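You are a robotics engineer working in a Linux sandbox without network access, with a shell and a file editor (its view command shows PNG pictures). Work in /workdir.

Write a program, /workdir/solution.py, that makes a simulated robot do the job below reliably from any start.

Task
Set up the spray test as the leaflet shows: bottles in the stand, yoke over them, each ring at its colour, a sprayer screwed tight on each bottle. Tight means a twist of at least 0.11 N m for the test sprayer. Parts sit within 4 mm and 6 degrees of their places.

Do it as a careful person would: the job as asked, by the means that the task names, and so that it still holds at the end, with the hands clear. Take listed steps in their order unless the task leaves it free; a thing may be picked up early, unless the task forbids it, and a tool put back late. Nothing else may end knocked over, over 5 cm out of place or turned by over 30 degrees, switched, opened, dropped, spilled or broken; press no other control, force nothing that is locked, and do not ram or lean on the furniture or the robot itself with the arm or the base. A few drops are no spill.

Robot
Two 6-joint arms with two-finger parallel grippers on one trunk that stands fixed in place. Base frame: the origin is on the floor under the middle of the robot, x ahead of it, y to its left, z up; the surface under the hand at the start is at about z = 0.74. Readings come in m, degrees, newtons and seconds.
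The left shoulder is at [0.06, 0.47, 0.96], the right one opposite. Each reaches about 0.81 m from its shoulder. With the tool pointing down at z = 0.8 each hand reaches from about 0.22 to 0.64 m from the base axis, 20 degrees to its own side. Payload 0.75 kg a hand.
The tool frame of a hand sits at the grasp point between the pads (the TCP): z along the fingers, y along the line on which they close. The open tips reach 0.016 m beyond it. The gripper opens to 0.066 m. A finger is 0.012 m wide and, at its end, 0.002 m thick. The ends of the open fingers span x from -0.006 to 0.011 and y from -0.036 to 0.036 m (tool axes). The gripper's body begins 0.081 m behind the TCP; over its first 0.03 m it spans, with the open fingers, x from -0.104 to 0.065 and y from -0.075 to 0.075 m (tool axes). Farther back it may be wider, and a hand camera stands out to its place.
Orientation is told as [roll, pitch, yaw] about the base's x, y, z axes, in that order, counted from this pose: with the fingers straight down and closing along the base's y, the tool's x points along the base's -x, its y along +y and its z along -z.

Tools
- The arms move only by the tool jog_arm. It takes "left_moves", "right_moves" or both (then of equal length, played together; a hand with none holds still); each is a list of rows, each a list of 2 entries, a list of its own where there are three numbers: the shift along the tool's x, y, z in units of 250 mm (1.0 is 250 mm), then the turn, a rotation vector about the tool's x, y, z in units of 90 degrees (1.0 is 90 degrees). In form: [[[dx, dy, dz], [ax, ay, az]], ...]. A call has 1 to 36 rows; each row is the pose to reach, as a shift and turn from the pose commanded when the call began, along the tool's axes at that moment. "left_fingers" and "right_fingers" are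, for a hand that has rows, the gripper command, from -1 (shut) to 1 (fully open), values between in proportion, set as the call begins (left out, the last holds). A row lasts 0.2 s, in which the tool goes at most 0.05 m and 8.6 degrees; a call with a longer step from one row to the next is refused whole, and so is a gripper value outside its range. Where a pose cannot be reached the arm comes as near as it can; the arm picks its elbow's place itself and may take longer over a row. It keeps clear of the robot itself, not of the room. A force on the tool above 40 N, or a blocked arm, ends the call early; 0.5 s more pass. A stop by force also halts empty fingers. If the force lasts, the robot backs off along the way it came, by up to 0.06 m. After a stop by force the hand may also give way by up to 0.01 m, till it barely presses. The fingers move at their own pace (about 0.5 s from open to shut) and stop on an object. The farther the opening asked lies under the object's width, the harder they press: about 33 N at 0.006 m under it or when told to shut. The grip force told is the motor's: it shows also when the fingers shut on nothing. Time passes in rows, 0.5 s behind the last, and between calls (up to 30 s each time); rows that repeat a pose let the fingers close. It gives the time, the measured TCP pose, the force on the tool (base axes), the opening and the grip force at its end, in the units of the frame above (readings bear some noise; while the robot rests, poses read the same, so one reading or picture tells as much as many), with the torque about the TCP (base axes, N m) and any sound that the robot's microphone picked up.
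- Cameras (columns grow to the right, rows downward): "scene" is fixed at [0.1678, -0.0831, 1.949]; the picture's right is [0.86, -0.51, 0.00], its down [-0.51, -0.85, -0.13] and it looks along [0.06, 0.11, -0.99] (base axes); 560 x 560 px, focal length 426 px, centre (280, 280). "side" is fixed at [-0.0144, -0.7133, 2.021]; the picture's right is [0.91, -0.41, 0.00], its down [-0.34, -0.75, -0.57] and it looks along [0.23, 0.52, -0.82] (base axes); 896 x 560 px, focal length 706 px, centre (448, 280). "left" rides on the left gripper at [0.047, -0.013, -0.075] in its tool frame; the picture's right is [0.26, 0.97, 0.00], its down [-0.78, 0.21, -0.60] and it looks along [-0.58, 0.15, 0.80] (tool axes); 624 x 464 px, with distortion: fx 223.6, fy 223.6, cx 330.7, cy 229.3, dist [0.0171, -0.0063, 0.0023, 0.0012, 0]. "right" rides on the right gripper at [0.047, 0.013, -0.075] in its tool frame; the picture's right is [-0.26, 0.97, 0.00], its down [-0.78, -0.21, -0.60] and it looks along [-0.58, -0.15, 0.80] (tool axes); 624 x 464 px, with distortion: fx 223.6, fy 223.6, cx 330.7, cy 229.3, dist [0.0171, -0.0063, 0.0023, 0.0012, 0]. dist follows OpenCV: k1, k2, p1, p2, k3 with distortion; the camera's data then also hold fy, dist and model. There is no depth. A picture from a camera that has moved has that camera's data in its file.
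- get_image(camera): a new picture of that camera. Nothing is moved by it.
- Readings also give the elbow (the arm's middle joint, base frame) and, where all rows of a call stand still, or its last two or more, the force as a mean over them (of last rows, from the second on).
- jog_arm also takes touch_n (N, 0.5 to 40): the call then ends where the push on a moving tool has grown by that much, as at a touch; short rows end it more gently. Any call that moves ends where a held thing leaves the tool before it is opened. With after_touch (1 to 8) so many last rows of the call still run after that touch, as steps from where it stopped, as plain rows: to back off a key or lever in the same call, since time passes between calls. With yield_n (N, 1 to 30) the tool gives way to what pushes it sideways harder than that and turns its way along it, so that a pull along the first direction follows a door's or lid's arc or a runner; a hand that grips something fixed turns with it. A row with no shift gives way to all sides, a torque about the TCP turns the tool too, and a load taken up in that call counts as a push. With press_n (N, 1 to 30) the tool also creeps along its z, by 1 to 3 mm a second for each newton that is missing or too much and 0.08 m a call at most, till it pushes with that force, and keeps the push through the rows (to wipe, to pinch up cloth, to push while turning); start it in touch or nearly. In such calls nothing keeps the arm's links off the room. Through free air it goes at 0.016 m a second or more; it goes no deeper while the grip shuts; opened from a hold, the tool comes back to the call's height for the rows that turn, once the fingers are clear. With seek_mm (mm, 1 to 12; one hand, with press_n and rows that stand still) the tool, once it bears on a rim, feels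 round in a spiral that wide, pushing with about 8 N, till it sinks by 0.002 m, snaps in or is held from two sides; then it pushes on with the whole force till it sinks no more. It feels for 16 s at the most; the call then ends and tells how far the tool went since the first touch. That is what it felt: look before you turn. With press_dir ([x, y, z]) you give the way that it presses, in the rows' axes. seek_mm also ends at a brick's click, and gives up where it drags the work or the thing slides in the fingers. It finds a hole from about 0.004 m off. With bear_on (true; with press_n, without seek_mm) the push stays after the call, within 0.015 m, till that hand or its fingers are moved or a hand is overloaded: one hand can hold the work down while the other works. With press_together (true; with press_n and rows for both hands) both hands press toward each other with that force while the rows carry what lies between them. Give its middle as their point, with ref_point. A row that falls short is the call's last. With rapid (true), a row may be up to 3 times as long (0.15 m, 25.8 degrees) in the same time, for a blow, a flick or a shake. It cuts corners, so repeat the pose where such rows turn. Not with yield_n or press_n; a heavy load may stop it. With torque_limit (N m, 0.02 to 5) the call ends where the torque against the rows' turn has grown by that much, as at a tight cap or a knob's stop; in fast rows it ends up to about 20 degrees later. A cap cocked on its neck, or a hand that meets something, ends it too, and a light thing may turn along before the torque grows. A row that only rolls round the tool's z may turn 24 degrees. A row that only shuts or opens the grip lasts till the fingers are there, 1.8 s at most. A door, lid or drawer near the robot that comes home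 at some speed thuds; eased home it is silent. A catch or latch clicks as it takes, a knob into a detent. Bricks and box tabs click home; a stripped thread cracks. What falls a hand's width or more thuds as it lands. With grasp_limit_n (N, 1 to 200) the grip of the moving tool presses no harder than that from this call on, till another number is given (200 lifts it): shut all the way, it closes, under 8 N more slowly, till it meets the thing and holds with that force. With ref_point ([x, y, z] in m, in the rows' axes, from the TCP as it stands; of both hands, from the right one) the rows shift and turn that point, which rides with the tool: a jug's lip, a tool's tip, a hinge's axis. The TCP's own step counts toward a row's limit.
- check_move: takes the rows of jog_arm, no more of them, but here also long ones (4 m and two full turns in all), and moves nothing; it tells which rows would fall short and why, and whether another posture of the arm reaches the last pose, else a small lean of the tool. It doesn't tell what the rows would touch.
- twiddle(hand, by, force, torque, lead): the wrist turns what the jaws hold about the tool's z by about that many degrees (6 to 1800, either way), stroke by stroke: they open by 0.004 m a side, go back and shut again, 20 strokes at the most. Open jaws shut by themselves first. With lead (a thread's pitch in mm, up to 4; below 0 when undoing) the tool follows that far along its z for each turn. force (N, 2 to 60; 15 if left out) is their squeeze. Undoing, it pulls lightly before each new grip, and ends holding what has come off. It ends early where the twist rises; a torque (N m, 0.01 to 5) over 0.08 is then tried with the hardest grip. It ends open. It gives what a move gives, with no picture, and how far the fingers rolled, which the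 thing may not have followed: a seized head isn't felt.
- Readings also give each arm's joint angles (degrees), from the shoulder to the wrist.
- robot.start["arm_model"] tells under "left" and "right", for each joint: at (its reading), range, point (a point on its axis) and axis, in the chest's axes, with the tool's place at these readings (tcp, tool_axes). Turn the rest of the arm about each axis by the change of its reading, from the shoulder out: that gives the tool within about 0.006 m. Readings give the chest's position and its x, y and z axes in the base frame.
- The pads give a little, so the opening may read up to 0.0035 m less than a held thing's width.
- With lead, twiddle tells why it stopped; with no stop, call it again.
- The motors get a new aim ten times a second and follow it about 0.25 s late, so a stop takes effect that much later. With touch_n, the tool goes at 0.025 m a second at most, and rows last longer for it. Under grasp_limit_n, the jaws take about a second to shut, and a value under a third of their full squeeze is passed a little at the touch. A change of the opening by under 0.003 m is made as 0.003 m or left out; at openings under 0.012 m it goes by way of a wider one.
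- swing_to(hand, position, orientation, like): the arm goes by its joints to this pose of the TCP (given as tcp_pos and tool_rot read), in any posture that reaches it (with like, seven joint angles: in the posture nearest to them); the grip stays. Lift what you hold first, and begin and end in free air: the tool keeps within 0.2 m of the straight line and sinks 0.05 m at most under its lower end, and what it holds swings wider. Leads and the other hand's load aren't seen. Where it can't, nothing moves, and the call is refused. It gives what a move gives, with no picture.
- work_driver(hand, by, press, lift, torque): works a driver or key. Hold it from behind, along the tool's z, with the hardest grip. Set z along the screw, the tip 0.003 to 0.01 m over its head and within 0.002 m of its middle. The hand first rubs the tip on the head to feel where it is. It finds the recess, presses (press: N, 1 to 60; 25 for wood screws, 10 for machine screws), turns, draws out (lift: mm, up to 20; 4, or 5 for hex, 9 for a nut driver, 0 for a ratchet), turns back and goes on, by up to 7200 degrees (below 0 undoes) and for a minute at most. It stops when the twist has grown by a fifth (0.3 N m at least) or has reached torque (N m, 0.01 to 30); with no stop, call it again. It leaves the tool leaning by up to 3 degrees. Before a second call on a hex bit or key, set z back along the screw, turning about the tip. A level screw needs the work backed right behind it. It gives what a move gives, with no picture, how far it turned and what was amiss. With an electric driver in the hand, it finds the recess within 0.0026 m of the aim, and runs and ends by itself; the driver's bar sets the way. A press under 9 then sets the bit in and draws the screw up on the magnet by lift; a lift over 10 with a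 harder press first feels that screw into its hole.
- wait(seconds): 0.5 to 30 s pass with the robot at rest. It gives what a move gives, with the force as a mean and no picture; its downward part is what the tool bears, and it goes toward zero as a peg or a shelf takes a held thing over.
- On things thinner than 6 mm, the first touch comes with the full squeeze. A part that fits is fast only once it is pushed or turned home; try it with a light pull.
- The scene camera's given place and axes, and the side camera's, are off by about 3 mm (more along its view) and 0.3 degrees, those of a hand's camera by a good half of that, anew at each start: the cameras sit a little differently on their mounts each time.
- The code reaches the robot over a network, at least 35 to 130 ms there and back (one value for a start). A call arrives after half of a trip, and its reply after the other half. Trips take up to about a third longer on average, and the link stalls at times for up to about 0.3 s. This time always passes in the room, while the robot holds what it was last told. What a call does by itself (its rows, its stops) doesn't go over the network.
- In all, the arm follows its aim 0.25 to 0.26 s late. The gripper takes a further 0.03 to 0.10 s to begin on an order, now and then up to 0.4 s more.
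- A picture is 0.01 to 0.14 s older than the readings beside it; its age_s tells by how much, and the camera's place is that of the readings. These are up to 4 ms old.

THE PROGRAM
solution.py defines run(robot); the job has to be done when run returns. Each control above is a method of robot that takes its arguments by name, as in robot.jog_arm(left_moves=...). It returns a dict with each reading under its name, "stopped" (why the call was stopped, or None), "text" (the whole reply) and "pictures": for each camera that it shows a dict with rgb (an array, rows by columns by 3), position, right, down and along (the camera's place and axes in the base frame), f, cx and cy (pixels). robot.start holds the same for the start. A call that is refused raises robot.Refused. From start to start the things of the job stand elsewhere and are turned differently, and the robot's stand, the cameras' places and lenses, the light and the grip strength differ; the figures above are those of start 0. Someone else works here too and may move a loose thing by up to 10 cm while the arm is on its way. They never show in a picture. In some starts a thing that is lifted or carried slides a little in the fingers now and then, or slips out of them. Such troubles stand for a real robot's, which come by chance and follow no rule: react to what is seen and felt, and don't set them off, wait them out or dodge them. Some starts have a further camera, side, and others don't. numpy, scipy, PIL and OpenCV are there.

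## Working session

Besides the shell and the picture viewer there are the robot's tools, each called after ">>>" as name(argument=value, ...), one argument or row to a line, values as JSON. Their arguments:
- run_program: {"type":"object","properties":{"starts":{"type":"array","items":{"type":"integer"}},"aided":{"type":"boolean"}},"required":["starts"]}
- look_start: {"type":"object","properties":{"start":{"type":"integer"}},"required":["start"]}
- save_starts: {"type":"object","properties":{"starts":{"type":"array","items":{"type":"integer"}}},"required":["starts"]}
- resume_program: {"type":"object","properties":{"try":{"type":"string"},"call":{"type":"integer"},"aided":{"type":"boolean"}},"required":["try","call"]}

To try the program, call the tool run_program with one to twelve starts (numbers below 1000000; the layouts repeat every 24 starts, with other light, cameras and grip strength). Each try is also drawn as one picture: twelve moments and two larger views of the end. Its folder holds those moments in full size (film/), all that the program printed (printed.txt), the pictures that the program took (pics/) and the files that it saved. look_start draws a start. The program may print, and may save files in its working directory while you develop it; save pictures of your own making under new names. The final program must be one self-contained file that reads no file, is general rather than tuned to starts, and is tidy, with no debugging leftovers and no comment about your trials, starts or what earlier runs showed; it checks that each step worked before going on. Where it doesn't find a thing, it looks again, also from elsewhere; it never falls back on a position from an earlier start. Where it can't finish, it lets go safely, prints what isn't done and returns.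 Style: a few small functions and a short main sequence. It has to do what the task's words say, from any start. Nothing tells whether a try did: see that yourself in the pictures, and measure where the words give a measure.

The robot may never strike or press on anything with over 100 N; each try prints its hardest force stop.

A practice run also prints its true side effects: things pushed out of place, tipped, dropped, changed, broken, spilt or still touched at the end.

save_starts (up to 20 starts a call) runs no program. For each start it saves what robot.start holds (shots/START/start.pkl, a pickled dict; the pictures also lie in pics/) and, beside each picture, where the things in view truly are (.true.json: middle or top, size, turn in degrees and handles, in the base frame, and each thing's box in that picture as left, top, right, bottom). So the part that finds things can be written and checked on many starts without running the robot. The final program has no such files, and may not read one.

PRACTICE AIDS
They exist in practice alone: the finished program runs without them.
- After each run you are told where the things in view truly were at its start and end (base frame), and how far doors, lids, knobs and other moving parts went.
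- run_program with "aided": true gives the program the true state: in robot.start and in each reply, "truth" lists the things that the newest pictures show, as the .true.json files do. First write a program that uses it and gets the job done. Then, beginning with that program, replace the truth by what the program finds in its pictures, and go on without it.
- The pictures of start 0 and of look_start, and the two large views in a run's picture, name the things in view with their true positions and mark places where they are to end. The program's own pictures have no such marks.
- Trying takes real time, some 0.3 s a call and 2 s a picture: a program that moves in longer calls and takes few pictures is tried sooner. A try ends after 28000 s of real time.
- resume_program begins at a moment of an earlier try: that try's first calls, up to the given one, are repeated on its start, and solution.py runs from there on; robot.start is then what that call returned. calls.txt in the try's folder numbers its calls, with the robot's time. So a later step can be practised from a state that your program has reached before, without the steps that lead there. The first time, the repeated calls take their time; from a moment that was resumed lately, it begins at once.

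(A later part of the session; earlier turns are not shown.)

```bash
cd /workdir; cat src/c_vision.py src/d_arm.py
```

```text
from b_shapes import *


# ---------------------------------------------------------------- pictures

# Bounds on log(red / green), log(green / blue) and log brightness, each counted from the table top's.
COLOURS = {'purple': ((-0.12, -3, -3), (0.12, -0.42, 1)), 'blue': ((-2, -3, -3), (-0.13, -0.36, 1)),
           'green': ((-3, -0.05, -3), (-0.22, 2, 1)), 'red': ((0.18, -0.4, -3), (3, 0.2, 1)),
           'yellow': ((-0.15, 0.2, -3), (0.22, 3, 1)), 'pale': ((-0.11, -0.18, -0.7), (-0.015, -0.05, 1)),
           'white': ((-0.13, -0.36, -0.7), (-0.03, -0.14, 1)), 'grey': ((-0.17, -0.32, -0.5), (-0.06, -0.15, 0.15)),
           'dark': ((-0.17, -0.32, -3), (-0.03, -0.1, -0.42))}
DULL = ('pale', 'white', 'grey', 'dark')


class Thing:
    def __init__(self, name, shape, place=None):
        self.name, self.shape, self.pose, self.last, self.share = name, shape, place, place, 0.0
        self.turned = self.tight = False

    def points(self):
        return carry(self.pose, self.shape.points)

    def middle(self):
        return carry(self.pose, self.shape.middle)

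    def forget(self):
        if self.pose is not None:
            self.pose, self.last = None, self.pose


def cast(faces, points):
    """For points in a camera's frame, the share of the way to each at which the first face is met."""
    faces = faces[np.linalg.det(faces) < -1e-16]
    if not len(faces):
        return np.full(len(points), np.inf)
    a, b, c = (points.astype(np.float32) @ rows.T for rows in inv(faces).transpose(2, 0, 1).astype(np.float32))
    return 1 / np.where(np.minimum(np.minimum(a, b), c) >= 0, a + b + c, 0).max(1).clip(1e-9)


def camera_pose(picture):
    axes = np.transpose([picture[k] for k in ('right', 'down', 'along')])
    return pose(picture['position'], Rotation.from_matrix(axes).as_matrix())


class View:
    """A picture, the place it was taken from, and the parts of the robot that stand in it."""

    def __init__(self, picture, place, table=None):
        self.pose, self.screens = place, []
        self.f, self.centre = picture['f'], np.array([picture['cx'], picture['cy']]) - 0.5
        self.rgb = picture['rgb']
        self.size = np.array(self.rgb.shape[1::-1])
        if picture.get('dist') is not None:
            K = np.array([[self.f, 0, self.centre[0]], [0, self.f, self.centre[1]], [0, 0, 1]])
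            maps = cv2.initUndistortRectifyMap(K, np.array(picture['dist']), None, K, self.size, cv2.CV_32FC2)
            self.rgb = cv2.remap(self.rgb, *maps, cv2.INTER_CUBIC, borderMode=cv2.BORDER_REPLICATE)
        soft = cv2.GaussianBlur(self.rgb.astype(np.float32), (0, 0), 0.65)
        lab = cv2.cvtColor(soft / 255, cv2.COLOR_RGB2Lab) * np.float32([1, 1.5, 1.5])
        gx, gy = (cv2.Scharr(lab, -1, *d, scale=1 / 32) for d in ((1, 0), (0, 1)))
        self.tensor = np.dstack([(gx * gx).sum(2), (gx * gy).sum(2), (gy * gy).sum(2)])
        r, g, b = np.log(soft[::2, ::2] + 6).transpose(2, 0, 1)
        self.tint = np.dstack([r - g, g - b, (r + g + b) / 3])
        self.table = self.table_tint() if table is None else table
        self.depths = {}

    def table_tint(self):
        x, y = grid(np.arange(0.25, 0.7, 0.01), np.arange(-0.5, 0.5, 0.01))
        pixels = self.pixels(self.local(np.c_[x, y, TABLE + 0 * x]))
        tint = self.tint[tuple((pixels[self.inside(pixels)] / 2).astype(int).T[::-1])]
        warm = (tint[:, 1] > np.percentile(tint[:, 1], 90) - 0.06) & (tint[:, 2] > np.percentile(tint[:, 2], 90) - 0.5)
        return np.median(tint[warm], 0)

    def local(self, points):
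        return carry(inv(self.pose), points)

    def pixels(self, local):
        return local[..., :2] * (self.f / np.maximum(local[..., 2:], 1e-4)) + self.centre

    def rays(self, pixels):
        return np.c_[(pixels - self.centre) / self.f, np.ones(len(pixels))]

    def inside(self, pixels, border=5):
        return np.all((pixels > border) & (pixels < self.size - 1 - border), -1)

    def hidden(self, points, things, slack=0.003):
        """Which points lie behind one of these things or a part of the robot."""
        local = self.local(points)
        distance = norm(local, axis=1)
        hidden = np.zeros(len(points), bool)
        for thing in [*self.screens, *things]:
            M = inv(self.pose) @ thing.pose
            middle, radius = carry(M, thing.shape.middle), thing.shape.radius
            near = ~hidden & (norm(np.cross(local, middle), axis=1) < radius * distance) & (norm(middle) - radius < distance)
            if near.any():
                hidden[near] = cast(carry(M, thing.shape.faces), local[near]) < 1 - slack / distance[near]
        return hidden

    def depth(self, thing):
        """Window of the half-size picture that a thing takes up, and its depth there."""
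        M = inv(self.pose) @ thing.pose
        if id(thing) not in self.depths or np.abs(self.depths[id(thing)][0] - M).max() > 1e-3:
            depth = np.full(self.tint.shape[:2], np.inf, np.float32)
            for faces in (carry(M, faces) for faces in thing.shape.solids):
                pixels = self.pixels(faces.reshape(-1, 3)) / 2
                (u0, v0), (u1, v1) = np.clip([pixels.min(0), pixels.max(0) + 2], 0, depth.shape[::-1]).astype(int)
                if faces[..., 2].max() > 0 and u1 > u0 and v1 > v0:
                    v, u = grid(np.arange(v0, v1), np.arange(u0, u1))
                    depth[v, u] = np.minimum(depth[v, u], cast(faces, self.rays(np.c_[u, v] * 2.0)))
            u, v, w, h = cv2.boundingRect((depth < 10).astype(np.uint8))
            self.depths[id(thing)] = M, np.s_[v:v + h, u:u + w], depth[v:v + h, u:u + w].copy()
        return self.depths[id(thing)][1:]

    def evidence(self, colours, known):
        """Maps of how far each pixel speaks for each colour, leaving aside what the known things explain, and of their depth."""
        maps = []
        for colour in colours:
            low, high = np.array(COLOURS[colour]) + self.table
            margin = np.minimum(self.tint - low, high - self.tint) / ([0.02, 0.03, 0.15] if colour in DULL else [0.05, 0.1, 0.2])
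            maps.append(margin.min(2).clip(-0.6, 1).astype(np.float32))
        nearest = np.full(self.tint.shape[:2], np.inf, np.float32)
        for thing in [*self.screens, *known]:
            window, depth = self.depth(thing)
            nearest[window] = np.minimum(nearest[window], depth)
            for colour, values in zip(colours, maps):
                if colour in DULL or colour in thing.shape.palette or thing.shape is LEAFLET:
                    values[window][depth < 10] = values[window][depth < 10].clip(None, 0.2)
        return np.array(maps), nearest

    def edges(self, thing, others, most=350, framed=True):
        """Points and directions of the thing's edges that can be seen from here, in its own frame."""
        p, along, first, second, sharp = thing.shape.edges.transpose(1, 0, 2)
        sight = carry(inv(thing.pose), self.pose[:3, 3]) - p
        first, second = (first * sight).sum(1) > 0, (second * sight).sum(1) > 0
        k = np.flatnonzero((first != second) | (first & (sharp[:, 0] > 0)))[:3 * most]
        k = k[np.abs((unit(sight[k]) * along[k]).sum(1)) < 0.97]
        k = k[self.inside(self.pixels(self.local(carry(thing.pose, p[k]))))] if framed else k
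        k = k[~self.hidden(carry(thing.pose, p[k]), [thing, *others])][:most]
        return p[k], along[k]

    def across(self, place, points, along):
        """Pixels of edge points, the direction across each edge, and how a shift in the room moves it that way."""
        local = self.local(carry(place, points))
        pixels = self.pixels(local)
        d = unit(self.pixels(self.local(carry(place, points + 1e-4 * along))) - pixels)
        n = np.c_[-d[:, 1], d[:, 0]]
        z = local[:, 2:].clip(1e-3)
        return pixels, n, (np.c_[n, -(n * local[:, :2] / z).sum(1)] * self.f / z) @ self.pose[:3, :3].T

    def match(self, pixels, n, reach):
        """How far along n the likeliest edge of the picture lies from each pixel, and how clear it is (0 to 1)."""
        s = np.arange(-np.ceil(2.5 * reach + 1), np.ceil(2.5 * reach + 1) + 0.1, 0.5)
        samples = (pixels[:, None] + s[:, None] * n[:, None]).astype(np.float32)
        xx, xy, yy = cv2.remap(self.tensor, samples, None, cv2.INTER_CUBIC).transpose(2, 0, 1)
        square = (xx * n[:, :1] ** 2 + 2 * xy * n[:, :1] * n[:, 1:] + yy * n[:, 1:] ** 2).clip(0)
        g = np.sqrt(square)
        clear = (g - np.sqrt((xx + yy - square).clip(0)) - 0.3).clip(0)
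        clear = (clear / (clear + 1.5))[:, 1:-1] * (g[:, 1:-1] >= np.maximum(g[:, :-2], g[:, 2:]))
        i, k = np.arange(len(n)), (clear * np.exp(-0.5 * (s[1:-1] / reach) ** 2)).argmax(1)
        a, b, c = g[i, k], g[i, k + 1], g[i, k + 2]
        return s[k + 1] + 0.25 * (a - c) / np.minimum(a - 2 * b + c, -1e-6) * (clear[i, k] > 0), clear[i, k]

    def pull(self, place, edges, reach):
        """How a thing's pose would have to change to fit the picture: Jacobian, misses and weights."""
        pixels, n, lever = self.across(place, *edges)
        return np.c_[lever, np.cross(edges[0] @ place[:3, :3].T, lever)], *self.match(pixels, n, reach)


# ---------------------------------------------------------------- fitting shapes to pictures

def spread(mm, degrees):
    """Uncertainty of a pose: mm along and degrees about three axes, each one number or three."""
    return np.r_[np.broadcast_to(mm, 3) / 1000, rad(np.broadcast_to(degrees, 3))]


FREE = spread(30, 30)
STANDING = spread((30, 30, 0.3), (0.2, 0.2, 30))


class Fit:
    """Moves a thing till its edges lie on those in the views, keeping within doubt (told in a frame) of where it was."""

    def __init__(self, thing, views, others, doubt=FREE, frame=None, reaches=(4, 3, 2, 1.5, 1, 1)):
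        start, root = thing.pose, np.eye(6)
        if frame is not None:
            root[:3, 3:] = np.cross(np.eye(3), start[:3, 3] - frame[:3, 3])
            root = np.kron(np.eye(2), frame[:3, :3].T) @ root
        prior = root.T / doubt ** 2 @ root
        self.share, self.count, self.information = 0.0, 0, np.zeros((6, 6))
        for k, reach in enumerate(reaches):
            if k % 2 == 0:
                seen = [(view, edges) for view in views for edges in [view.edges(thing, others)] if len(edges[0]) > 8]
            if not seen:
                return
            J, miss, clear = (np.concatenate(a) for a in zip(*(view.pull(thing.pose, edges, reach) for view, edges in seen)))
            step, offset = np.zeros(6), gap(start, thing.pose)
            for _ in range(4):
                weighted = J.T * clear / 4 / (1 + ((miss - J @ step) / reach) ** 2) ** 2
                step = np.linalg.solve(weighted @ J + prior, weighted @ miss - prior @ offset)
            thing.pose = nudge(thing.pose, step)
        self.share, self.count = np.mean((clear > 0.2) & (np.abs(miss - J @ step) < 0.9)), len(miss)
        self.information = weighted @ J


class Search:
    """Finds a shape in several views by its colours."""

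    def __init__(self, shape, views, known):
        self.shape, self.views, self.known = shape, views, known
        self.maps = [view.evidence(shape.palette, known) for view in views]

    def votes(self, points, colours):
        """Sum over the views of what speaks for these colours at these points, and the number of views that see each."""
        total, count = np.zeros((2, *points.shape[:-1]), np.float32)
        for view, (maps, nearest) in zip(self.views, self.maps):
            M = np.float32(np.array([[view.f / 2, 0, view.centre[0] / 2 + 0.5], [0, view.f / 2, view.centre[1] / 2 + 0.5], [0, 0, 1]])
                           @ inv(view.pose)[:3])
            u, v, z = (M[:, :3] @ np.float32(points).reshape(-1, 3).T + M[:, 3:]).reshape(3, *total.shape)
            z = np.maximum(z, 1e-3)
            u, v, (h, w) = u / z, v / z, nearest.shape
            seen = (u > 0) & (u < w) & (v > 0) & (v < h)
            index = (v.astype(np.int32) * w + u.astype(np.int32)) * seen
            seen &= z < nearest.take(index) + 0.004
            total += maps.take(index + colours * (h * w)) * seen
            count += seen
        return total, count

    def score(self, poses):
        points, colours = self.shape.probes
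        batches = np.array_split(poses, len(poses) // 2000 + 1)
        return np.concatenate([self.votes(carry(M, points), colours)[0].mean(1) for M in batches])

    def agreement(self, place):
        """Mean evidence for the shape at this place (-0.6 to 1), and from how many views it is seen on average."""
        total, count = self.votes(carry(place, self.shape.probes[0]), self.shape.probes[1])
        return total.sum() / max(count.sum(), 1), count.mean()

    def climb(self, poses, doubt, keep=5):
        """The best few of these poses, each improved by ever smaller random steps."""
        points, best = self.shape.probes[0], []
        ranked = poses[np.argsort(-self.score(poses))[:300]]
        while len(ranked) and len(best) < keep:
            best.append(ranked[0] @ pose(self.shape.middle))
            ranked = ranked[norm(carry(ranked, points) - carry(ranked[0], points), axis=2).mean(1) > 0.4 * self.shape.radius]
        best = np.array(best)
        for size in np.geomspace(1, 0.12, 9):
            steps = rng.normal(0, size, (len(best), 70, 6)) * doubt
            steps[:, 0] = 0
            tries = nudge(np.repeat(best, 70, 0), steps.reshape(-1, 6))
            scores = self.score(tries @ pose(-self.shape.middle)).reshape(-1, 70)
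            best = tries[scores.argmax(1) + 70 * np.arange(len(best))]
        return best @ pose(-self.shape.middle)

    def best(self, poses, doubt, frame=None):
        """The one of these poses that fits best by edges and colours once it is fitted, as a thing."""
        found = []
        for place in poses:
            thing = Thing('', self.shape, place)
            thing.share = Fit(thing, self.views, self.known, doubt, frame, (5, 4, 3, 2, 1.5, 1)).share
            found.append((thing, thing.share + 0.3 * self.agreement(thing.pose)[0]))
        return max(found, key=lambda row: row[1])[0]


class OutlineSearch(Search):
    """Finds a large shape by its edges, too; from the typical pose it shows about the same ones."""

    def __init__(self, shape, views, known, typical):
        super().__init__(shape, views, known)
        self.fields = []
        for view in views:
            xx, xy, yy = view.tensor.transpose(2, 0, 1)
            field = cv2.GaussianBlur(np.dstack([xx - yy, 2 * xy]) / (xx + yy + 9)[..., None], (0, 0), 1.8)
            self.fields.append((field.view(np.complex64)[..., 0], *view.edges(Thing('', shape, typical), [], 110, False)))

    def score(self, poses):
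        total = 0.15 * super().score(poses)
        for view, (field, points, along) in zip(self.views, self.fields):
            for batch in np.array_split(np.arange(len(poses)), len(poses) // 2000 + 1):
                a, b = (view.pixels(view.local(carry(poses[batch], p))) for p in (points, points + 0.001 * along))
                u, v = np.moveaxis(np.clip(a + 0.5, 0, view.size - 1).astype(int), 2, 0)
                total[batch] -= ((field[v, u] * (unit(b - a) @ [1, -1j]) ** 2).real * view.inside(a)).sum(1) / 110
        return total
from c_vision import *


# ---------------------------------------------------------------- arms

OPEN = 0.066
ARM_DOUBT = np.r_[rad([0.8, 0.8, 0.8, 2, 2, 2]), spread(10, (0.5, 0.5, 1)), spread(1.8, 0.2)]


def hand_balls():
    """Balls (x, y, z, radius) that cover one finger, counted from its inner face, and those that cover the rest of the hand."""
    layers = ((14, -4, 9, 0, 3), (10, -5, 9, 0.3, 4.5), (5, -7, 10, 0.8, 7), (-2, -9, 11, 1.5, 10), (-12, -13, 14, 2.3, 15),
              (-25, -18, 18, 3.4, 22), (-42, -25, 24, 5, 28), (-62, -32, 32, 6, 29))
    finger = [(x, y0 + r, z, r) for z, x0, x1, y0, y1 in layers for r in [(y1 - y0) / 2]
              for x in np.linspace(x0 + r, x1 - r, max(2, int((x1 - x0) / (1.6 * r))))]
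    body = [(x, y, -93, 19) for y in np.linspace(-60, 60, 7) for x in (-14, 12)]
    body += [(x, side * y, z, r) for x, y, z, r in ((50, 13, -83, 15), (48, 8, -105, 20), (-80, 12, -118, 22), (-97, 12, -120, 22))
             for side in (1, -1)]
    body += [(-22, 0, -112, 24), (5, 0, -118, 26), (0, 0, -145, 28), (-55, 0, -122, 20)]
    return np.array(finger) / 1000, np.array(body) / 1000


FINGER_BALLS, BODY_BALLS = hand_balls()


def gripper_balls(width):
    finger = FINGER_BALLS + [0, width / 2, 0, 0]
    return np.concatenate([BODY_BALLS, finger, finger * [1, -1, 1, 1]])


class Arm:
    """One arm. Poses are true ones: errors holds what its joints, its base and its camera are off by."""

    def __init__(self, robot, side):
        self.robot, self.side = robot, side
        self.flip = np.diag([1.0, -1 if side == 'left' else 1, 1, 1])
        self.errors, self.bias = np.zeros(18), np.zeros((2, 6))
        self.read(robot.start)
        self.mount = inv(self.nominal(self.q)) @ camera_pose(robot.start['pictures'][side])
        self.goal, self.aim, self.sure = self.q, self.nominal(self.q), False
        self.load = self.hold = self.grasp = None

    def nominal(self, q):
        return self.flip @ chain(q)[6] @ self.flip

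    def base(self, errors=None):
        return nudge(pose(), (self.errors if errors is None else errors)[6:12])

    def frames(self, q, errors=None):
        errors = self.errors if errors is None else errors
        return self.base(errors) @ self.flip @ chain(q + errors[:6]) @ self.flip

    def tool(self, q=None):
        return self.frames(self.q if q is None else q)[6]

    def camera(self, q, errors=None):
        return self.frames(q, errors)[6] @ nudge(self.mount, (self.errors if errors is None else errors)[12:])

    def solve(self, M):
        """Joint readings at which the tool has this pose; NaN where there are none."""
        q = posture(self.flip @ inv(self.base()) @ M @ self.flip) - self.errors[:6]
        return np.where(np.all((q > LIMITS[:, 0]) & (q < LIMITS[:, 1]), -1, keepdims=True), q, np.nan)

    def body(self, q, width):
        """The arm as things that hide others in a picture."""
        F = self.frames(q)
        fingers = [Thing('finger', FINGER, F[6] @ np.diag([1.0, s, 1, 1]) @ shift(y=width / 2)) for s in (1, -1)]
        return fingers + [Thing('palm', PALM, F[6]), Thing('upper arm', LIMB, F[1] @ turn(1, CROOK)),
                          Thing('forearm', LIMB, F[2] @ turn(1, np.pi / 2))]

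    def track(self, M):
        """Refines the joint readings, which are told coarsely, with the tool pose as read."""
        F, weights = chain(self.q), np.array([10, 10, 10, 1, 1, 1])
        axes = F[np.arange(6), :3, AXES]
        J = np.c_[np.cross(axes, F[6, :3, 3] - F[:6, :3, 3]), axes] * weights
        self.q = self.q + np.linalg.solve(J @ J.T + 0.5 * np.eye(6), J @ (gap(F[6], self.flip @ M @ self.flip) * weights))

    def read(self, reply):
        value = {key[len(self.side) + 1:]: v for key, v in reply.items() if key.startswith(self.side + '_')}
        self.q, self.width, self.force = rad(np.delete(value['joint angles'], 2)), value['gripper_width'], np.array(value['ft_force'])
        self.track(pose(value['tcp_pos'], Rotation.from_euler('xyz', value['tool_rot'], degrees=True).as_matrix()) @ DOWN)
        if getattr(self, 'load', None):
            self.load.pose = self.tool() @ inv(self.grasp)

    def command(self, q, way=0.0):
        """What to ask of the joints so that they come to q while turning the given ways (-1 to 1)."""
        middle, half = friction_band(q)
        return q - middle + way * half - (self.bias[0] * (1 + way) + self.bias[1] * (1 - way)) / 2

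    def anchor(self):
        """Commands the present pose outright, so that the shifts of later calls count from a known one."""
        q = self.command(np.clip(self.q, *LIMITS.T))
        M = self.nominal(q)
        try:
            self.read(self.robot.swing_to(hand=self.side, position=M[:3, 3].tolist(), like=np.insert(deg(q), 2, 0).tolist(),
                                          orientation=Rotation.from_matrix((M @ DOWN)[:3, :3]).as_euler('xyz', degrees=True).tolist()))
            self.aim, self.sure, self.goal = M, True, self.q
        except self.robot.Refused:
            pass

    def send(self, commands, **options):
        poses, last = [], self.aim
        for M in self.nominal(np.array(commands)):
            step = gap(last, M)
            n = int(max(norm(step[:3]) / 0.048, norm(step[3:]) / rad(8.4))) + 1
            poses, last = poses + [nudge(last, step * k / n) for k in range(1, n + 1)], M
        for i in range(0, len(poses), 36):
            rows = gap(pose(), inv(self.aim) @ poses[i:i + 36]).reshape(-1, 2, 3) / [[0.25], [np.pi / 2]]
            reply = self.robot.jog_arm(**{self.side + '_moves': rows.tolist()}, **options)
            self.read(reply)
            self.aim = poses[i:i + 36][-1]
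            if reply['stopped'] or 'out of reach' in reply['text']:
                self.aim, self.goal, self.sure = self.nominal(self.command(self.q)), self.q, False
                raise Setback(f'the {self.side} arm was stopped: {reply["stopped"] or "out of reach"}')

    def pace(self, path, speed):
        """Joint angles along a path, one set for each row, slowing down toward its end."""
        path = np.array([self.goal, *path])
        q = np.concatenate([np.linspace(a, b, 12, endpoint=False) for a, b in zip(path, path[1:])] + [path[-1:]])
        M = self.nominal(q)
        steps = gap(M[:-1], M[1:])
        s = np.r_[0, np.cumsum(np.maximum(norm(steps[:, :3], axis=1), norm(steps[:, 3:], axis=1) * 0.3) + 1e-9)]
        marks, step = [s[-1]], 0.0012
        while marks[-1] > step:
            marks.append(marks[-1] - step)
            step = min(step * 1.7, speed)
        return np.transpose([np.interp(marks[::-1], s, column) for column in q.T])

    def follow(self, path, speed=0.04, learn=0.6):
        """Goes along a path of joint angles, making up for sag and friction."""
        commands, last, way = [], self.q, np.zeros(6)
        for q in self.pace(path, speed):
            way, last = np.clip(way + (q - last) / rad(0.08), -1, 1), q
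            commands.append(self.command(q, way))
        self.goal = last
        self.send(commands + [commands[-1], self.command(last)])
        miss = np.clip(self.q - last, -rad(0.5), rad(0.5))
        self.bias += learn * miss * np.maximum([way, -way], 0)

    def line(self, target, speed=0.015, learn=0.6):
        """Moves the tool straight to a pose."""
        start = self.tool(self.goal)
        step = gap(start, target)
        n = int(max(norm(step[:3]) / 0.012, norm(step[3:]) / 0.08)) + 1
        path = self.solve(nudge(start, step * np.linspace(0, 1, n + 1)[1:, None]))
        if np.isnan(path).any():
            raise Setback(f'the {self.side} arm cannot go straight there')
        self.follow(path, speed, learn)

    def miss(self):
        """Shift and turn that the tool is off its goal."""
        return gap(self.tool(self.goal), self.tool())

    def reach(self, target):
        """Moves the tool straight to a pose in free air, and corrects it till it is there."""
        self.line(target)
        for _ in range(3):
            note('   reach miss', self.miss()[:3] * 1000, deg(self.miss()[3:]))
            if norm(self.miss()[:3]) < 0.0009 and norm(self.miss()[3:]) < rad(0.5):
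                return
            self.follow([self.goal])

    def feel(self, target, stage=0.009):
        """Moves the tool straight to a pose in short stages; gives how far from it something held the tool back, else 0."""
        start = self.tool(self.goal)
        way = gap(start, target)
        n = int(norm(way[:3]) / stage) + 1
        for k in range(1, n + 1):
            self.line(nudge(start, way * k / n), 0.005, 0.0)
            note('   feel miss', self.miss()[:3] * 1000, deg(self.miss()[3:]), 'force', self.force)
            if self.miss()[:3] @ unit(way[:3]) < -0.004:
                self.goal = self.q
                return norm(gap(self.tool(), target)[:3])
        return 0.0

    def grip(self, width):
        self.goal = self.q
        self.send([self.command(self.goal)] * 3, **{self.side + '_fingers': float(np.clip(2 * width / OPEN - 1, -1, 1))})


# ---------------------------------------------------------------- keeping clear

class Room:
    """Distances from an arm to the things on the table, the table itself, the robot and its other arm."""

    def __init__(self, arm, clouds, other):
        self.arm, self.cloud = arm, np.concatenate(clouds)
        self.tree = cKDTree(self.cloud, balanced_tree=False, compact_nodes=False)
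        self.top = self.cloud[:, 2].max()
        self.other = cKDTree(np.concatenate([thing.points() for thing in other]))

    def distance(self, points):
        """From points to the things and the table; all that is beyond 0.08 m counts as that."""
        distance = np.minimum(points[..., 2] - TABLE, 0.08)
        low = (points[..., 2] < self.top + 0.08) & (distance > 0)
        distance[low] = np.minimum(distance[low], self.tree.query(points[low], distance_upper_bound=0.08)[0])
        return distance

    def clearance(self, q, balls):
        """For each set of joint angles, the least room around the forearm and the balls that ride with the tool."""
        F = self.arm.frames(q)
        elbow, wrist = F[2, :, None, :3, 3], F[4, :, None, :3, 3]
        hand = carry(F[6], balls[:, :3])
        centres = np.concatenate([hand, elbow + (wrist - elbow) * np.linspace(0.2, 1.06, 7)[:, None]], 1)
        radii = np.r_[balls[:, 3], [0.047] * 7]
        x, y, z = np.moveaxis(carry(self.arm.flip @ inv(self.arm.base()), centres), -1, 0)
        platform = np.hypot((x - 0.177).clip(0), (z - 0.83).clip(0)) - 0.006
        trunk = np.hypot((np.hypot(x - SHOULDER[0], y - SHOULDER[1]) - 0.09).clip(0), (z - 1.02).clip(0))
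        room = (np.minimum(np.minimum(platform, trunk), self.distance(centres)) - radii).min(1)
        for a, b, radius in ((elbow, wrist, 0.018), (F[1, :, None, :3, 3], elbow, 0.04)):
            t = (((hand - a) * (b - a)).sum(2, keepdims=True) / 0.09).clip(0, 1)
            room = np.minimum(room, 10 * (norm(hand - a - t * (b - a), axis=2) - balls[:, 3] - radius).min(1))
        return np.minimum(room, self.other.query(centres[:, ::4], distance_upper_bound=0.2)[0].min(1) - 0.09)

    def route(self, target, balls, margin=0.018):
        """Joint angles to pass through on a short, clear way to the target; None where there is none."""
        arm, ends = self.arm, np.array([self.arm.goal, target])
        weights = np.array([0.5, 0.5, 0.4, 0.2, 0.2, 0.12])
        near = self.clearance(ends, balls) - 0.002

        def free(a, b):
            q = np.linspace(a, b, int(np.abs((b - a) * weights).sum() / 0.012) + 2)
            allowed = (near + 0.15 * norm((q[:, None] - ends) * weights, axis=2)).min(1).clip(None, margin)
            return np.all(self.clearance(q, balls) > allowed)

        if free(*ends):
            return [target]
        up, back = grid([0, 0.03, 0.07, 0.12, 0.2], [0, 0.04, 0.1])
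        raised = np.concatenate([arm.solve(shift(z=up) @ M @ shift(z=-back))[1:] for M in arm.tool(ends)])
        between = ends[0] + (ends[1] - ends[0]) * rng.random((90, 1))
        between += rng.normal(0, 1, (90, 6)) * np.linspace(0.05, 0.6, 90)[:, None] - np.outer(rng.random(90), [0, 0.6, 0, 0, 0, 0])
        nodes = np.concatenate([raised[~np.isnan(raised[:, 0])], np.clip(between, *LIMITS.T)])
        nodes = np.concatenate([ends, nodes[self.clearance(nodes, balls) > min(margin, near.min() + 0.004)]])
        costs, checked = norm((nodes[:, None] - nodes) * weights, axis=2) + 0.02, set()
        for _ in range(400):
            path, before = [1], dijkstra(costs, indices=0, return_predecessors=True)[1]
            if before[1] < 0:
                return None
            while path[0]:
                path.insert(0, before[path[0]])
            for edge in zip(path, path[1:]):
                if edge not in checked and not free(*nodes[list(edge)]):
                    costs[edge] = costs[edge[::-1]] = np.inf
                    break
                checked.add(edge)
            else:
                return nodes[path[1:]]
```

```bash
cd /workdir; cat src/e_cell.py src/f_find.py
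```

```text
from d_arm import *


# ---------------------------------------------------------------- what is known of the table

PARKED = rad([-65, -20, 105, 0, 92, 0])
EASY = rad([20, 15, 85, 0, 85, 0])
SIGHT = turn(0, rad(-25))  # brings the middle of a hand camera's free field onto its axis


class Cell:
    """The robot, the things as last seen, and the pictures taken since anything was moved."""

    def __init__(self, robot):
        self.robot = robot
        self.arms = [Arm(robot, 'left'), Arm(robot, 'right')]
        self.fixed = {name: camera_pose(p) for name, p in robot.start['pictures'].items() if name not in ('left', 'right')}
        self.tints, self.views, self.fixtures, self.parts = {}, [], [], []
        self.stand = self.leaflet = None
        self.unseen = []

    def cover(self, height):
        """Keeps the arms above this height while there may be things that are not known, and higher where the leaflet may be."""
        x, y = grid(np.arange(0.18, 0.9, 0.015), np.arange(-0.7, 0.7, 0.015))
        self.unseen = [np.c_[x, y, np.where((x < 0.56) | (self.leaflet in self.fixtures), height, 1.01)]]

    def things(self, but=()):
        return [thing for thing in self.fixtures + self.parts if thing not in but and thing.pose is not None]

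    def over_table(self, points, margin):
        x, y, _ = np.moveaxis(points - self.stand.pose[:3, 3], -1, 0)
        return (x > margin - 0.19) & (x < 0.48 - margin) & (np.abs(y) < 0.6 - margin)

    def room(self, arm, but=(), alone=False):
        """The room around an arm, but for some things; alone, the other arm counts as parked."""
        other = self.arms[arm is self.arms[0]]
        clouds = [thing.points() for thing in self.things([arm.load, *but])]
        return Room(arm, clouds + self.unseen, other.body(PARKED if alone else other.q, OPEN))

    def picture(self, camera):
        """A new view from a fixed camera, given by its name, or from an arm's."""
        name = getattr(camera, 'side', camera)
        picture = self.robot.get_image(camera=name)['pictures'][name]
        if name != camera:
            camera.track(camera_pose(picture) @ inv(camera.mount))
        view = View(picture, self.fixed[name] if name == camera else camera.camera(camera.q), self.tints.get(name))
        view.camera, view.q, view.postures = camera, getattr(camera, 'q', None), [(arm.q, arm.width) for arm in self.arms]
        self.views = self.views[-35:] + [self.screen(view)]
        return view

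    def screen(self, view):
        """Tells a view where the robot stood in it."""
        bodies = [arm.body(*state) for arm, state in zip(self.arms, view.postures)]
        view.screens, view.depths = [Thing('platform', PLATFORM, pose()), *bodies[0], *bodies[1]], {}
        return view

    def go(self, arm, q):
        """Takes an arm to these joint angles by a clear way; the other one makes room first."""
        other = self.arms[arm is self.arms[0]]
        if np.abs(other.goal - PARKED).max() > 0.1 and np.abs(q - PARKED).max() > 0.1:
            self.go(other, PARKED)
        if not arm.sure:
            arm.anchor()
        path = self.room(arm).route(q, carried_balls(arm))
        if path is None:
            raise Setback(f'no clear way for the {arm.side} arm')
        for stop in path:
            arm.follow([stop], 0.028 if arm.load else 0.042)

    def overview(self):
        """Parks both arms and takes a picture with each fixed camera."""
        for arm in self.arms:
            if np.abs(arm.goal - PARKED).max() > 0.1:
                self.go(arm, PARKED)
        return [self.picture(name) for name in self.fixed]


def thinned(shape):
    return shape.points[np.unique(np.floor(shape.points / 0.012) @ [1, 1e3, 1e6], return_index=True)[1]]


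def carried_balls(arm):
    balls = gripper_balls(arm.width)
    if arm.load is None:
        return balls
    points = thinned(arm.load.shape)
    return np.r_[balls, np.c_[carry(inv(arm.grasp), points), np.full(len(points), 0.004)]]


def viewpoints(cell, arm, target, near, far, steep=(35, 88), n=1500):
    """Joint angles at which the arm's camera sees the target from between near and far, and the camera's places."""
    azimuth, roll = rng.uniform(-np.pi, np.pi, (2, n))
    cameras = (pose(target) @ turn(2, azimuth) @ turn(1, np.pi / 2 + rad(rng.uniform(*steep, n)))
               @ shift(z=-rng.uniform(near, far, n)) @ turn(2, roll) @ SIGHT)
    q = arm.solve(cameras @ inv(arm.mount))
    keep = np.flatnonzero(~np.isnan(q[:, 0]) & (np.abs(q[:, 3]) < 2) & (q[:, 4] < 1.9) & (q[:, 2] > 0.6))[:250]
    keep = keep[cell.room(arm).clearance(q[keep], gripper_balls(OPEN)) > 0.025] if len(keep) else keep
    return q[keep], cameras[keep, :3, 3]


def travel(a, b):
    return norm((a - b) * [1, 1, 0.8, 0.5, 0.5, 0.4], axis=-1)


def tour(cell, arm, stops):
    """Takes a picture at each of these joint angles, the nearest first."""
    views, stops = [], list(stops)
    while stops:
        try:
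            cell.go(arm, stops.pop(np.argmin(travel(np.array(stops), arm.goal))))
            views.append(cell.picture(arm))
        except Setback:
            pass
    return views


def find_upright(shape, views, known, middle, x, y, yaw):
    """Finds a large thing that stands on the table within x, y (m) and yaw (degrees) of the middle pose."""
    x, y, yaw = grid(np.arange(-x, x, 0.01), np.arange(-y, y, 0.01), rad(np.arange(-yaw, yaw + 1, 4)))
    search = OutlineSearch(shape, views, known, middle)
    return search.best(search.climb(middle @ shift(x, y) @ turn(2, yaw), spread((5, 5, 0), (0, 0, 2))), STANDING)


def find_fixtures(cell):
    """Finds the stand, the rack beside it and the leaflet with the fixed cameras. The stand then counts as exactly known."""
    views = cell.overview()
    cell.stand = find_upright(STAND, views, [], shift(0.43, 0, TABLE), 0.2, 0.3, 12)
    if cell.stand.share < 0.35:
        raise Setback('the stand is not to be seen')
    rack = Thing('rack', RACK, cell.stand.pose @ shift(0.03, -0.305))
    for name, view in zip(cell.fixed, views):
        seen = Thing('stand', STAND, cell.stand.pose)
        Fit(seen, [view], [rack], spread((10, 10, 2), (0.1, 0.1, 0.5)), reaches=(6, 5, 4, 3, 2, 1.5, 1, 1))
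        view.pose = cell.fixed[name] = cell.stand.pose @ inv(seen.pose) @ view.pose
        cell.tints[name] = view.table
    cell.fixtures = [cell.stand, rack]
    cell.leaflet = find_upright(LEAFLET, views, cell.fixtures, cell.stand.pose @ shift(0.29), 0.12, 0.25, 28)
    if cell.leaflet.share > 0.35:
        cell.fixtures.append(cell.leaflet)


def stand_sighting(cell, view, rough):
    """The stand's pose in the camera's frame and a square root of what that view tells of it."""
    seen, others = Thing('stand', STAND, cell.stand.pose), cell.things([cell.stand])
    if rough:
        turns = np.c_[np.zeros((600, 3)), rng.normal(0, rad(3), (600, 3))]
        poses = nudge(view.pose, turns) @ inv(view.pose) @ seen.pose
        search = OutlineSearch(STAND, [view], [], seen.pose)
        seen = search.best(search.climb(poses, spread(3, 1), 2), spread(12, 3))
    fit = Fit(seen, [view], others, spread(8, 2) if rough else spread(3, 0.6), reaches=(4, 3, 2, 1.5, 1, 1) if rough else (1.5, 1, 1))
    values, vectors = np.linalg.eigh(fit.information)
    return inv(view.pose) @ seen.pose, (vectors * np.sqrt(values.clip(0))).T * (fit.share > 0.45), fit.share


def adjust(cell, arm, views, rough):
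    """Sets the arm's errors so that all its views show the stand in one place. Gives the number of views that agree."""
    sightings, roots, shares = (np.array(a) for a in zip(*(stand_sighting(cell, view, rough) for view in views)))
    q = np.array([view.q for view in views])

    def misses(errors):
        return np.einsum('kij,kj->ki', roots, gap(cell.stand.pose, arm.camera(q, errors) @ sightings))

    for scale in (300, 30, 10, 4, 3, 3):
        miss = misses(arm.errors)
        weights = 1 / np.sqrt(1 + (miss ** 2).sum(1, keepdims=True) / scale ** 2)
        J = np.array([((misses(arm.errors + step * 1e-3) - miss) * weights).ravel() * 1e3 for step in np.diag(ARM_DOUBT)])
        arm.errors = arm.errors - ARM_DOUBT * np.linalg.solve(J @ J.T + np.eye(18), J @ (miss * weights).ravel() + arm.errors / ARM_DOUBT)
    for view in views:
        cell.screen(view).pose = arm.camera(view.q)
    note(arm.side, 'shares', shares, 'misses', norm(misses(arm.errors), axis=1))
    return np.sum((shares > 0.45) & (norm(misses(arm.errors), axis=1) < 5))


def calibrate(cell, arm):
    """Looks at the stand from many postures and learns where the hand truly is."""
    views = []
    for count in (9, 5, 5):
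        q, _ = viewpoints(cell, arm, carry(cell.stand.pose, [0, 0, 0.034]), 0.22, 0.36, n=5000)
        stops = [view.q for view in views] or [q[0]]
        while len(stops) < len(views) + count:
            stops.append(q[travel(q[:, None], np.array(stops)).min(1).argmax()])
        views += tour(cell, arm, stops[len(views):])
        cell.tints[arm.side] = np.median([view.table for view in views], 0)
        for view in views:
            view.table = cell.tints[arm.side]
        adjust(cell, arm, views, True)
        if adjust(cell, arm, views, False) >= 7:
            return
    raise Setback(f'the {arm.side} camera does not find the stand')


def sweep(cell, arm, targets, near=0.22, far=0.32):
    """Takes a picture of each of these points, each from as far as may be from where the pictures so far were taken."""
    stops, places = [], [view.pose[:3, 3] for view in cell.views] + [np.zeros(3)]
    for target in targets:
        q, cameras = viewpoints(cell, arm, target, near, far)
        if len(q):
            k = (norm(cameras[:, None] - places, axis=2).min(1).clip(0, 0.2) - 0.06 * travel(q, EASY)).argmax()
            stops, places = stops + [q[k]], places + [cameras[k]]
    return tour(cell, arm, stops)


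def table_spots(cell, arm):
    """Points that cover the part of the table on an arm's side."""
    x, y = grid([0.28, 0.42, 0.56], np.array([0.22, 0.48]) * -arm.flip[1, 1])
    return np.c_[x, y + cell.stand.pose[1, 3] / 2, np.full(6, TABLE + 0.03)]
from e_cell import *


# ---------------------------------------------------------------- finding the parts

SIDEWAYS = turn(0, np.pi / 2)
RESTS = {BOTTLE: [pose(), SIDEWAYS], SPRAYER: [pose(), SIDEWAYS, inv(SIDEWAYS)]}
SURE = 0.55  # share of a part's edges that has to be found


def anchors(cell, search, colour):
    """The points over the table that have this colour of the shape's in most views, with their scores."""
    found = [np.zeros((0, 3))]
    for view, (maps, _) in zip(search.views, search.maps):
        rays = view.rays(np.argwhere(maps[colour] > 0.4)[:, ::-1] * 2.0) @ view.pose[:3, :3].T
        rays = rays[rays[:, 2] < -0.1]
        rays, eye = rays / rays[:, 2:], view.pose[:3, 3]
        rays = rng.permutation(rays[cell.over_table(eye + rays * (TABLE + 0.03 - eye[2]), -0.04)])[:50]
        found.append((eye + rays[:, None] * (TABLE + np.arange(0.004, 0.19, 0.004) - eye[2])[:, None]).reshape(-1, 3))
    points = np.concatenate(found)
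    points = points[cell.over_table(points, -0.02)]
    total, seen = search.votes(points, colour)
    score, best = total / (seen + 2), []
    while len(best) < 12 and len(score) and score.max() > 0.2:
        best.append((score.max(), points[score.argmax()], colour))
        score[norm(points - best[-1][1], axis=1) < np.clip(0.5 * search.shape.radius, 0.02, 0.04)] = -1
    return best


def guesses(shape, anchor, colour, n, tilts):
    """Poses that bring some point of that colour to the anchor, tilted about so much from a way that the shape rests."""
    rests = np.array(RESTS.get(shape, [pose()]))
    M = turn(2, rng.uniform(-np.pi, np.pi, n)) @ rests[rng.integers(len(rests), size=n)]
    M = nudge(M, np.c_[np.zeros((n, 3)), rng.normal(size=(n, 3)) * rng.choice(tilts, (n, 1))])
    return pose(anchor) @ M @ pose(-rng.choice(shape.points[shape.colours == shape.palette[colour]], n))


def lowest(shape, poses):
    return (poses[..., 2, :3] @ shape.points[::7].T).min(-1) + poses[..., 2, 3]


def match_at(search, anchor, colour):
    """The best fit of a shape at an anchor. It is tried resting on the table, then at any height, then at any tilt."""
    shape, found = search.shape, []
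    for n, tilts, steps in ((800, [0], spread((5, 5, 0), (0, 0, 8))), (800, [0], spread(5, (0, 0, 8))), (4000, [0.15, 0.5, 2], spread(5, 8))):
        poses = guesses(shape, anchor, colour, n, tilts)
        if not steps[2]:
            poses[:, 2, 3] += TABLE - lowest(shape, poses)
        poses = poses[lowest(shape, poses) > TABLE - 0.008]
        if len(poses):
            found.append(search.best(search.climb(poses, steps, 3), FREE))
            if shape is BOTTLE:
                found.append(search.best(found[-1].pose @ turn(2, rad([-30, 30])), FREE))
        best = max(found, key=lambda thing: thing.share)
        if best.share > 0.66:
            break
    return best


def best_views(views, point, count):
    """The views that see a point nearest and from the most different directions."""
    views = [view for view in views if view.inside(view.pixels(view.local(point)), 20) and not view.hidden(point[None], [])[0]]
    sights, chosen = np.array([view.pose[:3, 3] - point for view in views]).reshape(-1, 3), []
    merit = np.array([view.f for view in views]) / norm(sights, axis=1).clip(0.25)
    for _ in range(min(count, len(views))):
        chosen.append(merit.argmax())
        merit *= norm(unit(sights) - unit(sights[chosen[-1]]), axis=1).clip(0, 0.6) + 1e-3
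        merit[chosen] = -1
    return [views[k] for k in chosen]


def discover(cell, part, barren):
    """Looks for a part all over the table in the present views. barren gathers the anchors that led to nothing."""
    shape, known = part.shape, cell.things()
    search = Search(shape, cell.views, known)
    keys = [k for k, colour in enumerate(shape.palette) if colour not in DULL] or [0]
    for _, anchor, colour in sorted((row for k in keys for row in anchors(cell, search, k)), key=lambda row: -row[0]):
        views = best_views(cell.views, anchor, 7)
        if len(barren) < 10 and len(views) > 1 and all(norm(anchor - point) > 0.012 for point in barren):
            near = Search(shape, views, known)
            thing = match_at(near, anchor, colour)
            agreement, seen = near.agreement(thing.pose)
            note(part.name, 'anchor', round(_, 2), anchor, 'share %.2f agreement %.2f views %.1f' % (thing.share, agreement, seen))
            if seen > 1.4 and agreement > 0.2 and thing.share > (0.4 if shape in RINGS.values() and agreement > 0.55 else SURE):
                part.pose, part.share = thing.pose, thing.share
                return refine(cell, part, views)
            barren.append(anchor)


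def refine(cell, part, views):
    """Fits a part anew; one that lies about flat on the table is taken to do so exactly."""
    others = cell.things([part])
    part.share = Fit(part, views, others, spread(4, 6), reaches=(2, 1.5, 1, 1)).share
    if part.shape in RINGS.values() and lean(part.pose) > np.pi / 2:
        part.pose = part.pose @ shift(z=0.01) @ turn(0, np.pi)
    if part.shape is not SPRAYER and lean(part.pose) < 0.004 / part.shape.radius and abs(part.pose[2, 3] - TABLE) < 0.004:
        part.pose = shift(*part.pose[:2, 3], TABLE) @ turn(2, heading(part.pose))
        part.share = Fit(part, views, others, STANDING, reaches=(1.5, 1)).share


def missing(cell):
    return [part for part in cell.parts if part.pose is None]


def discover_all(cell):
    barren = {}
    for part in missing(cell):
        discover(cell, part, barren.setdefault(part.shape, []))


def review(cell, views, parts):
    """Forgets the places of those parts that these views show not to be there. Gives those that they do show there."""
    there = []
    for part in [part for part in parts if part.pose is not None]:
        near = [view for view in best_views(views, part.middle(), 4) if norm(view.pose[:3, 3] - part.middle()) < 0.42]
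        seen, others = Thing('', part.shape, part.pose), cell.things([part])
        fit = Fit(seen, near, others, spread(0.6, 1), pose(part.middle()), (1.5, 1))
        if fit.count > 30:
            agreement, visible = Search(part.shape, near, others).agreement(part.pose)
            note('review', part.name, part.middle(), 'count %d share %.2f agreement %.2f visible %.2f' % (fit.count, fit.share, agreement, visible))
            if fit.share > 0.45:
                there.append(part)
            elif visible > 0.5 and (fit.share < 0.3 or agreement < 0):
                part.forget()
    return there


def list_parts():
    return ([Thing('yoke', YOKE)] + [Thing('bottle', BOTTLE) for _ in LANES] + [Thing('sprayer', SPRAYER) for _ in LANES]
            + [Thing(f'{colour} ring', shape) for colour, shape in RINGS.items()])
```

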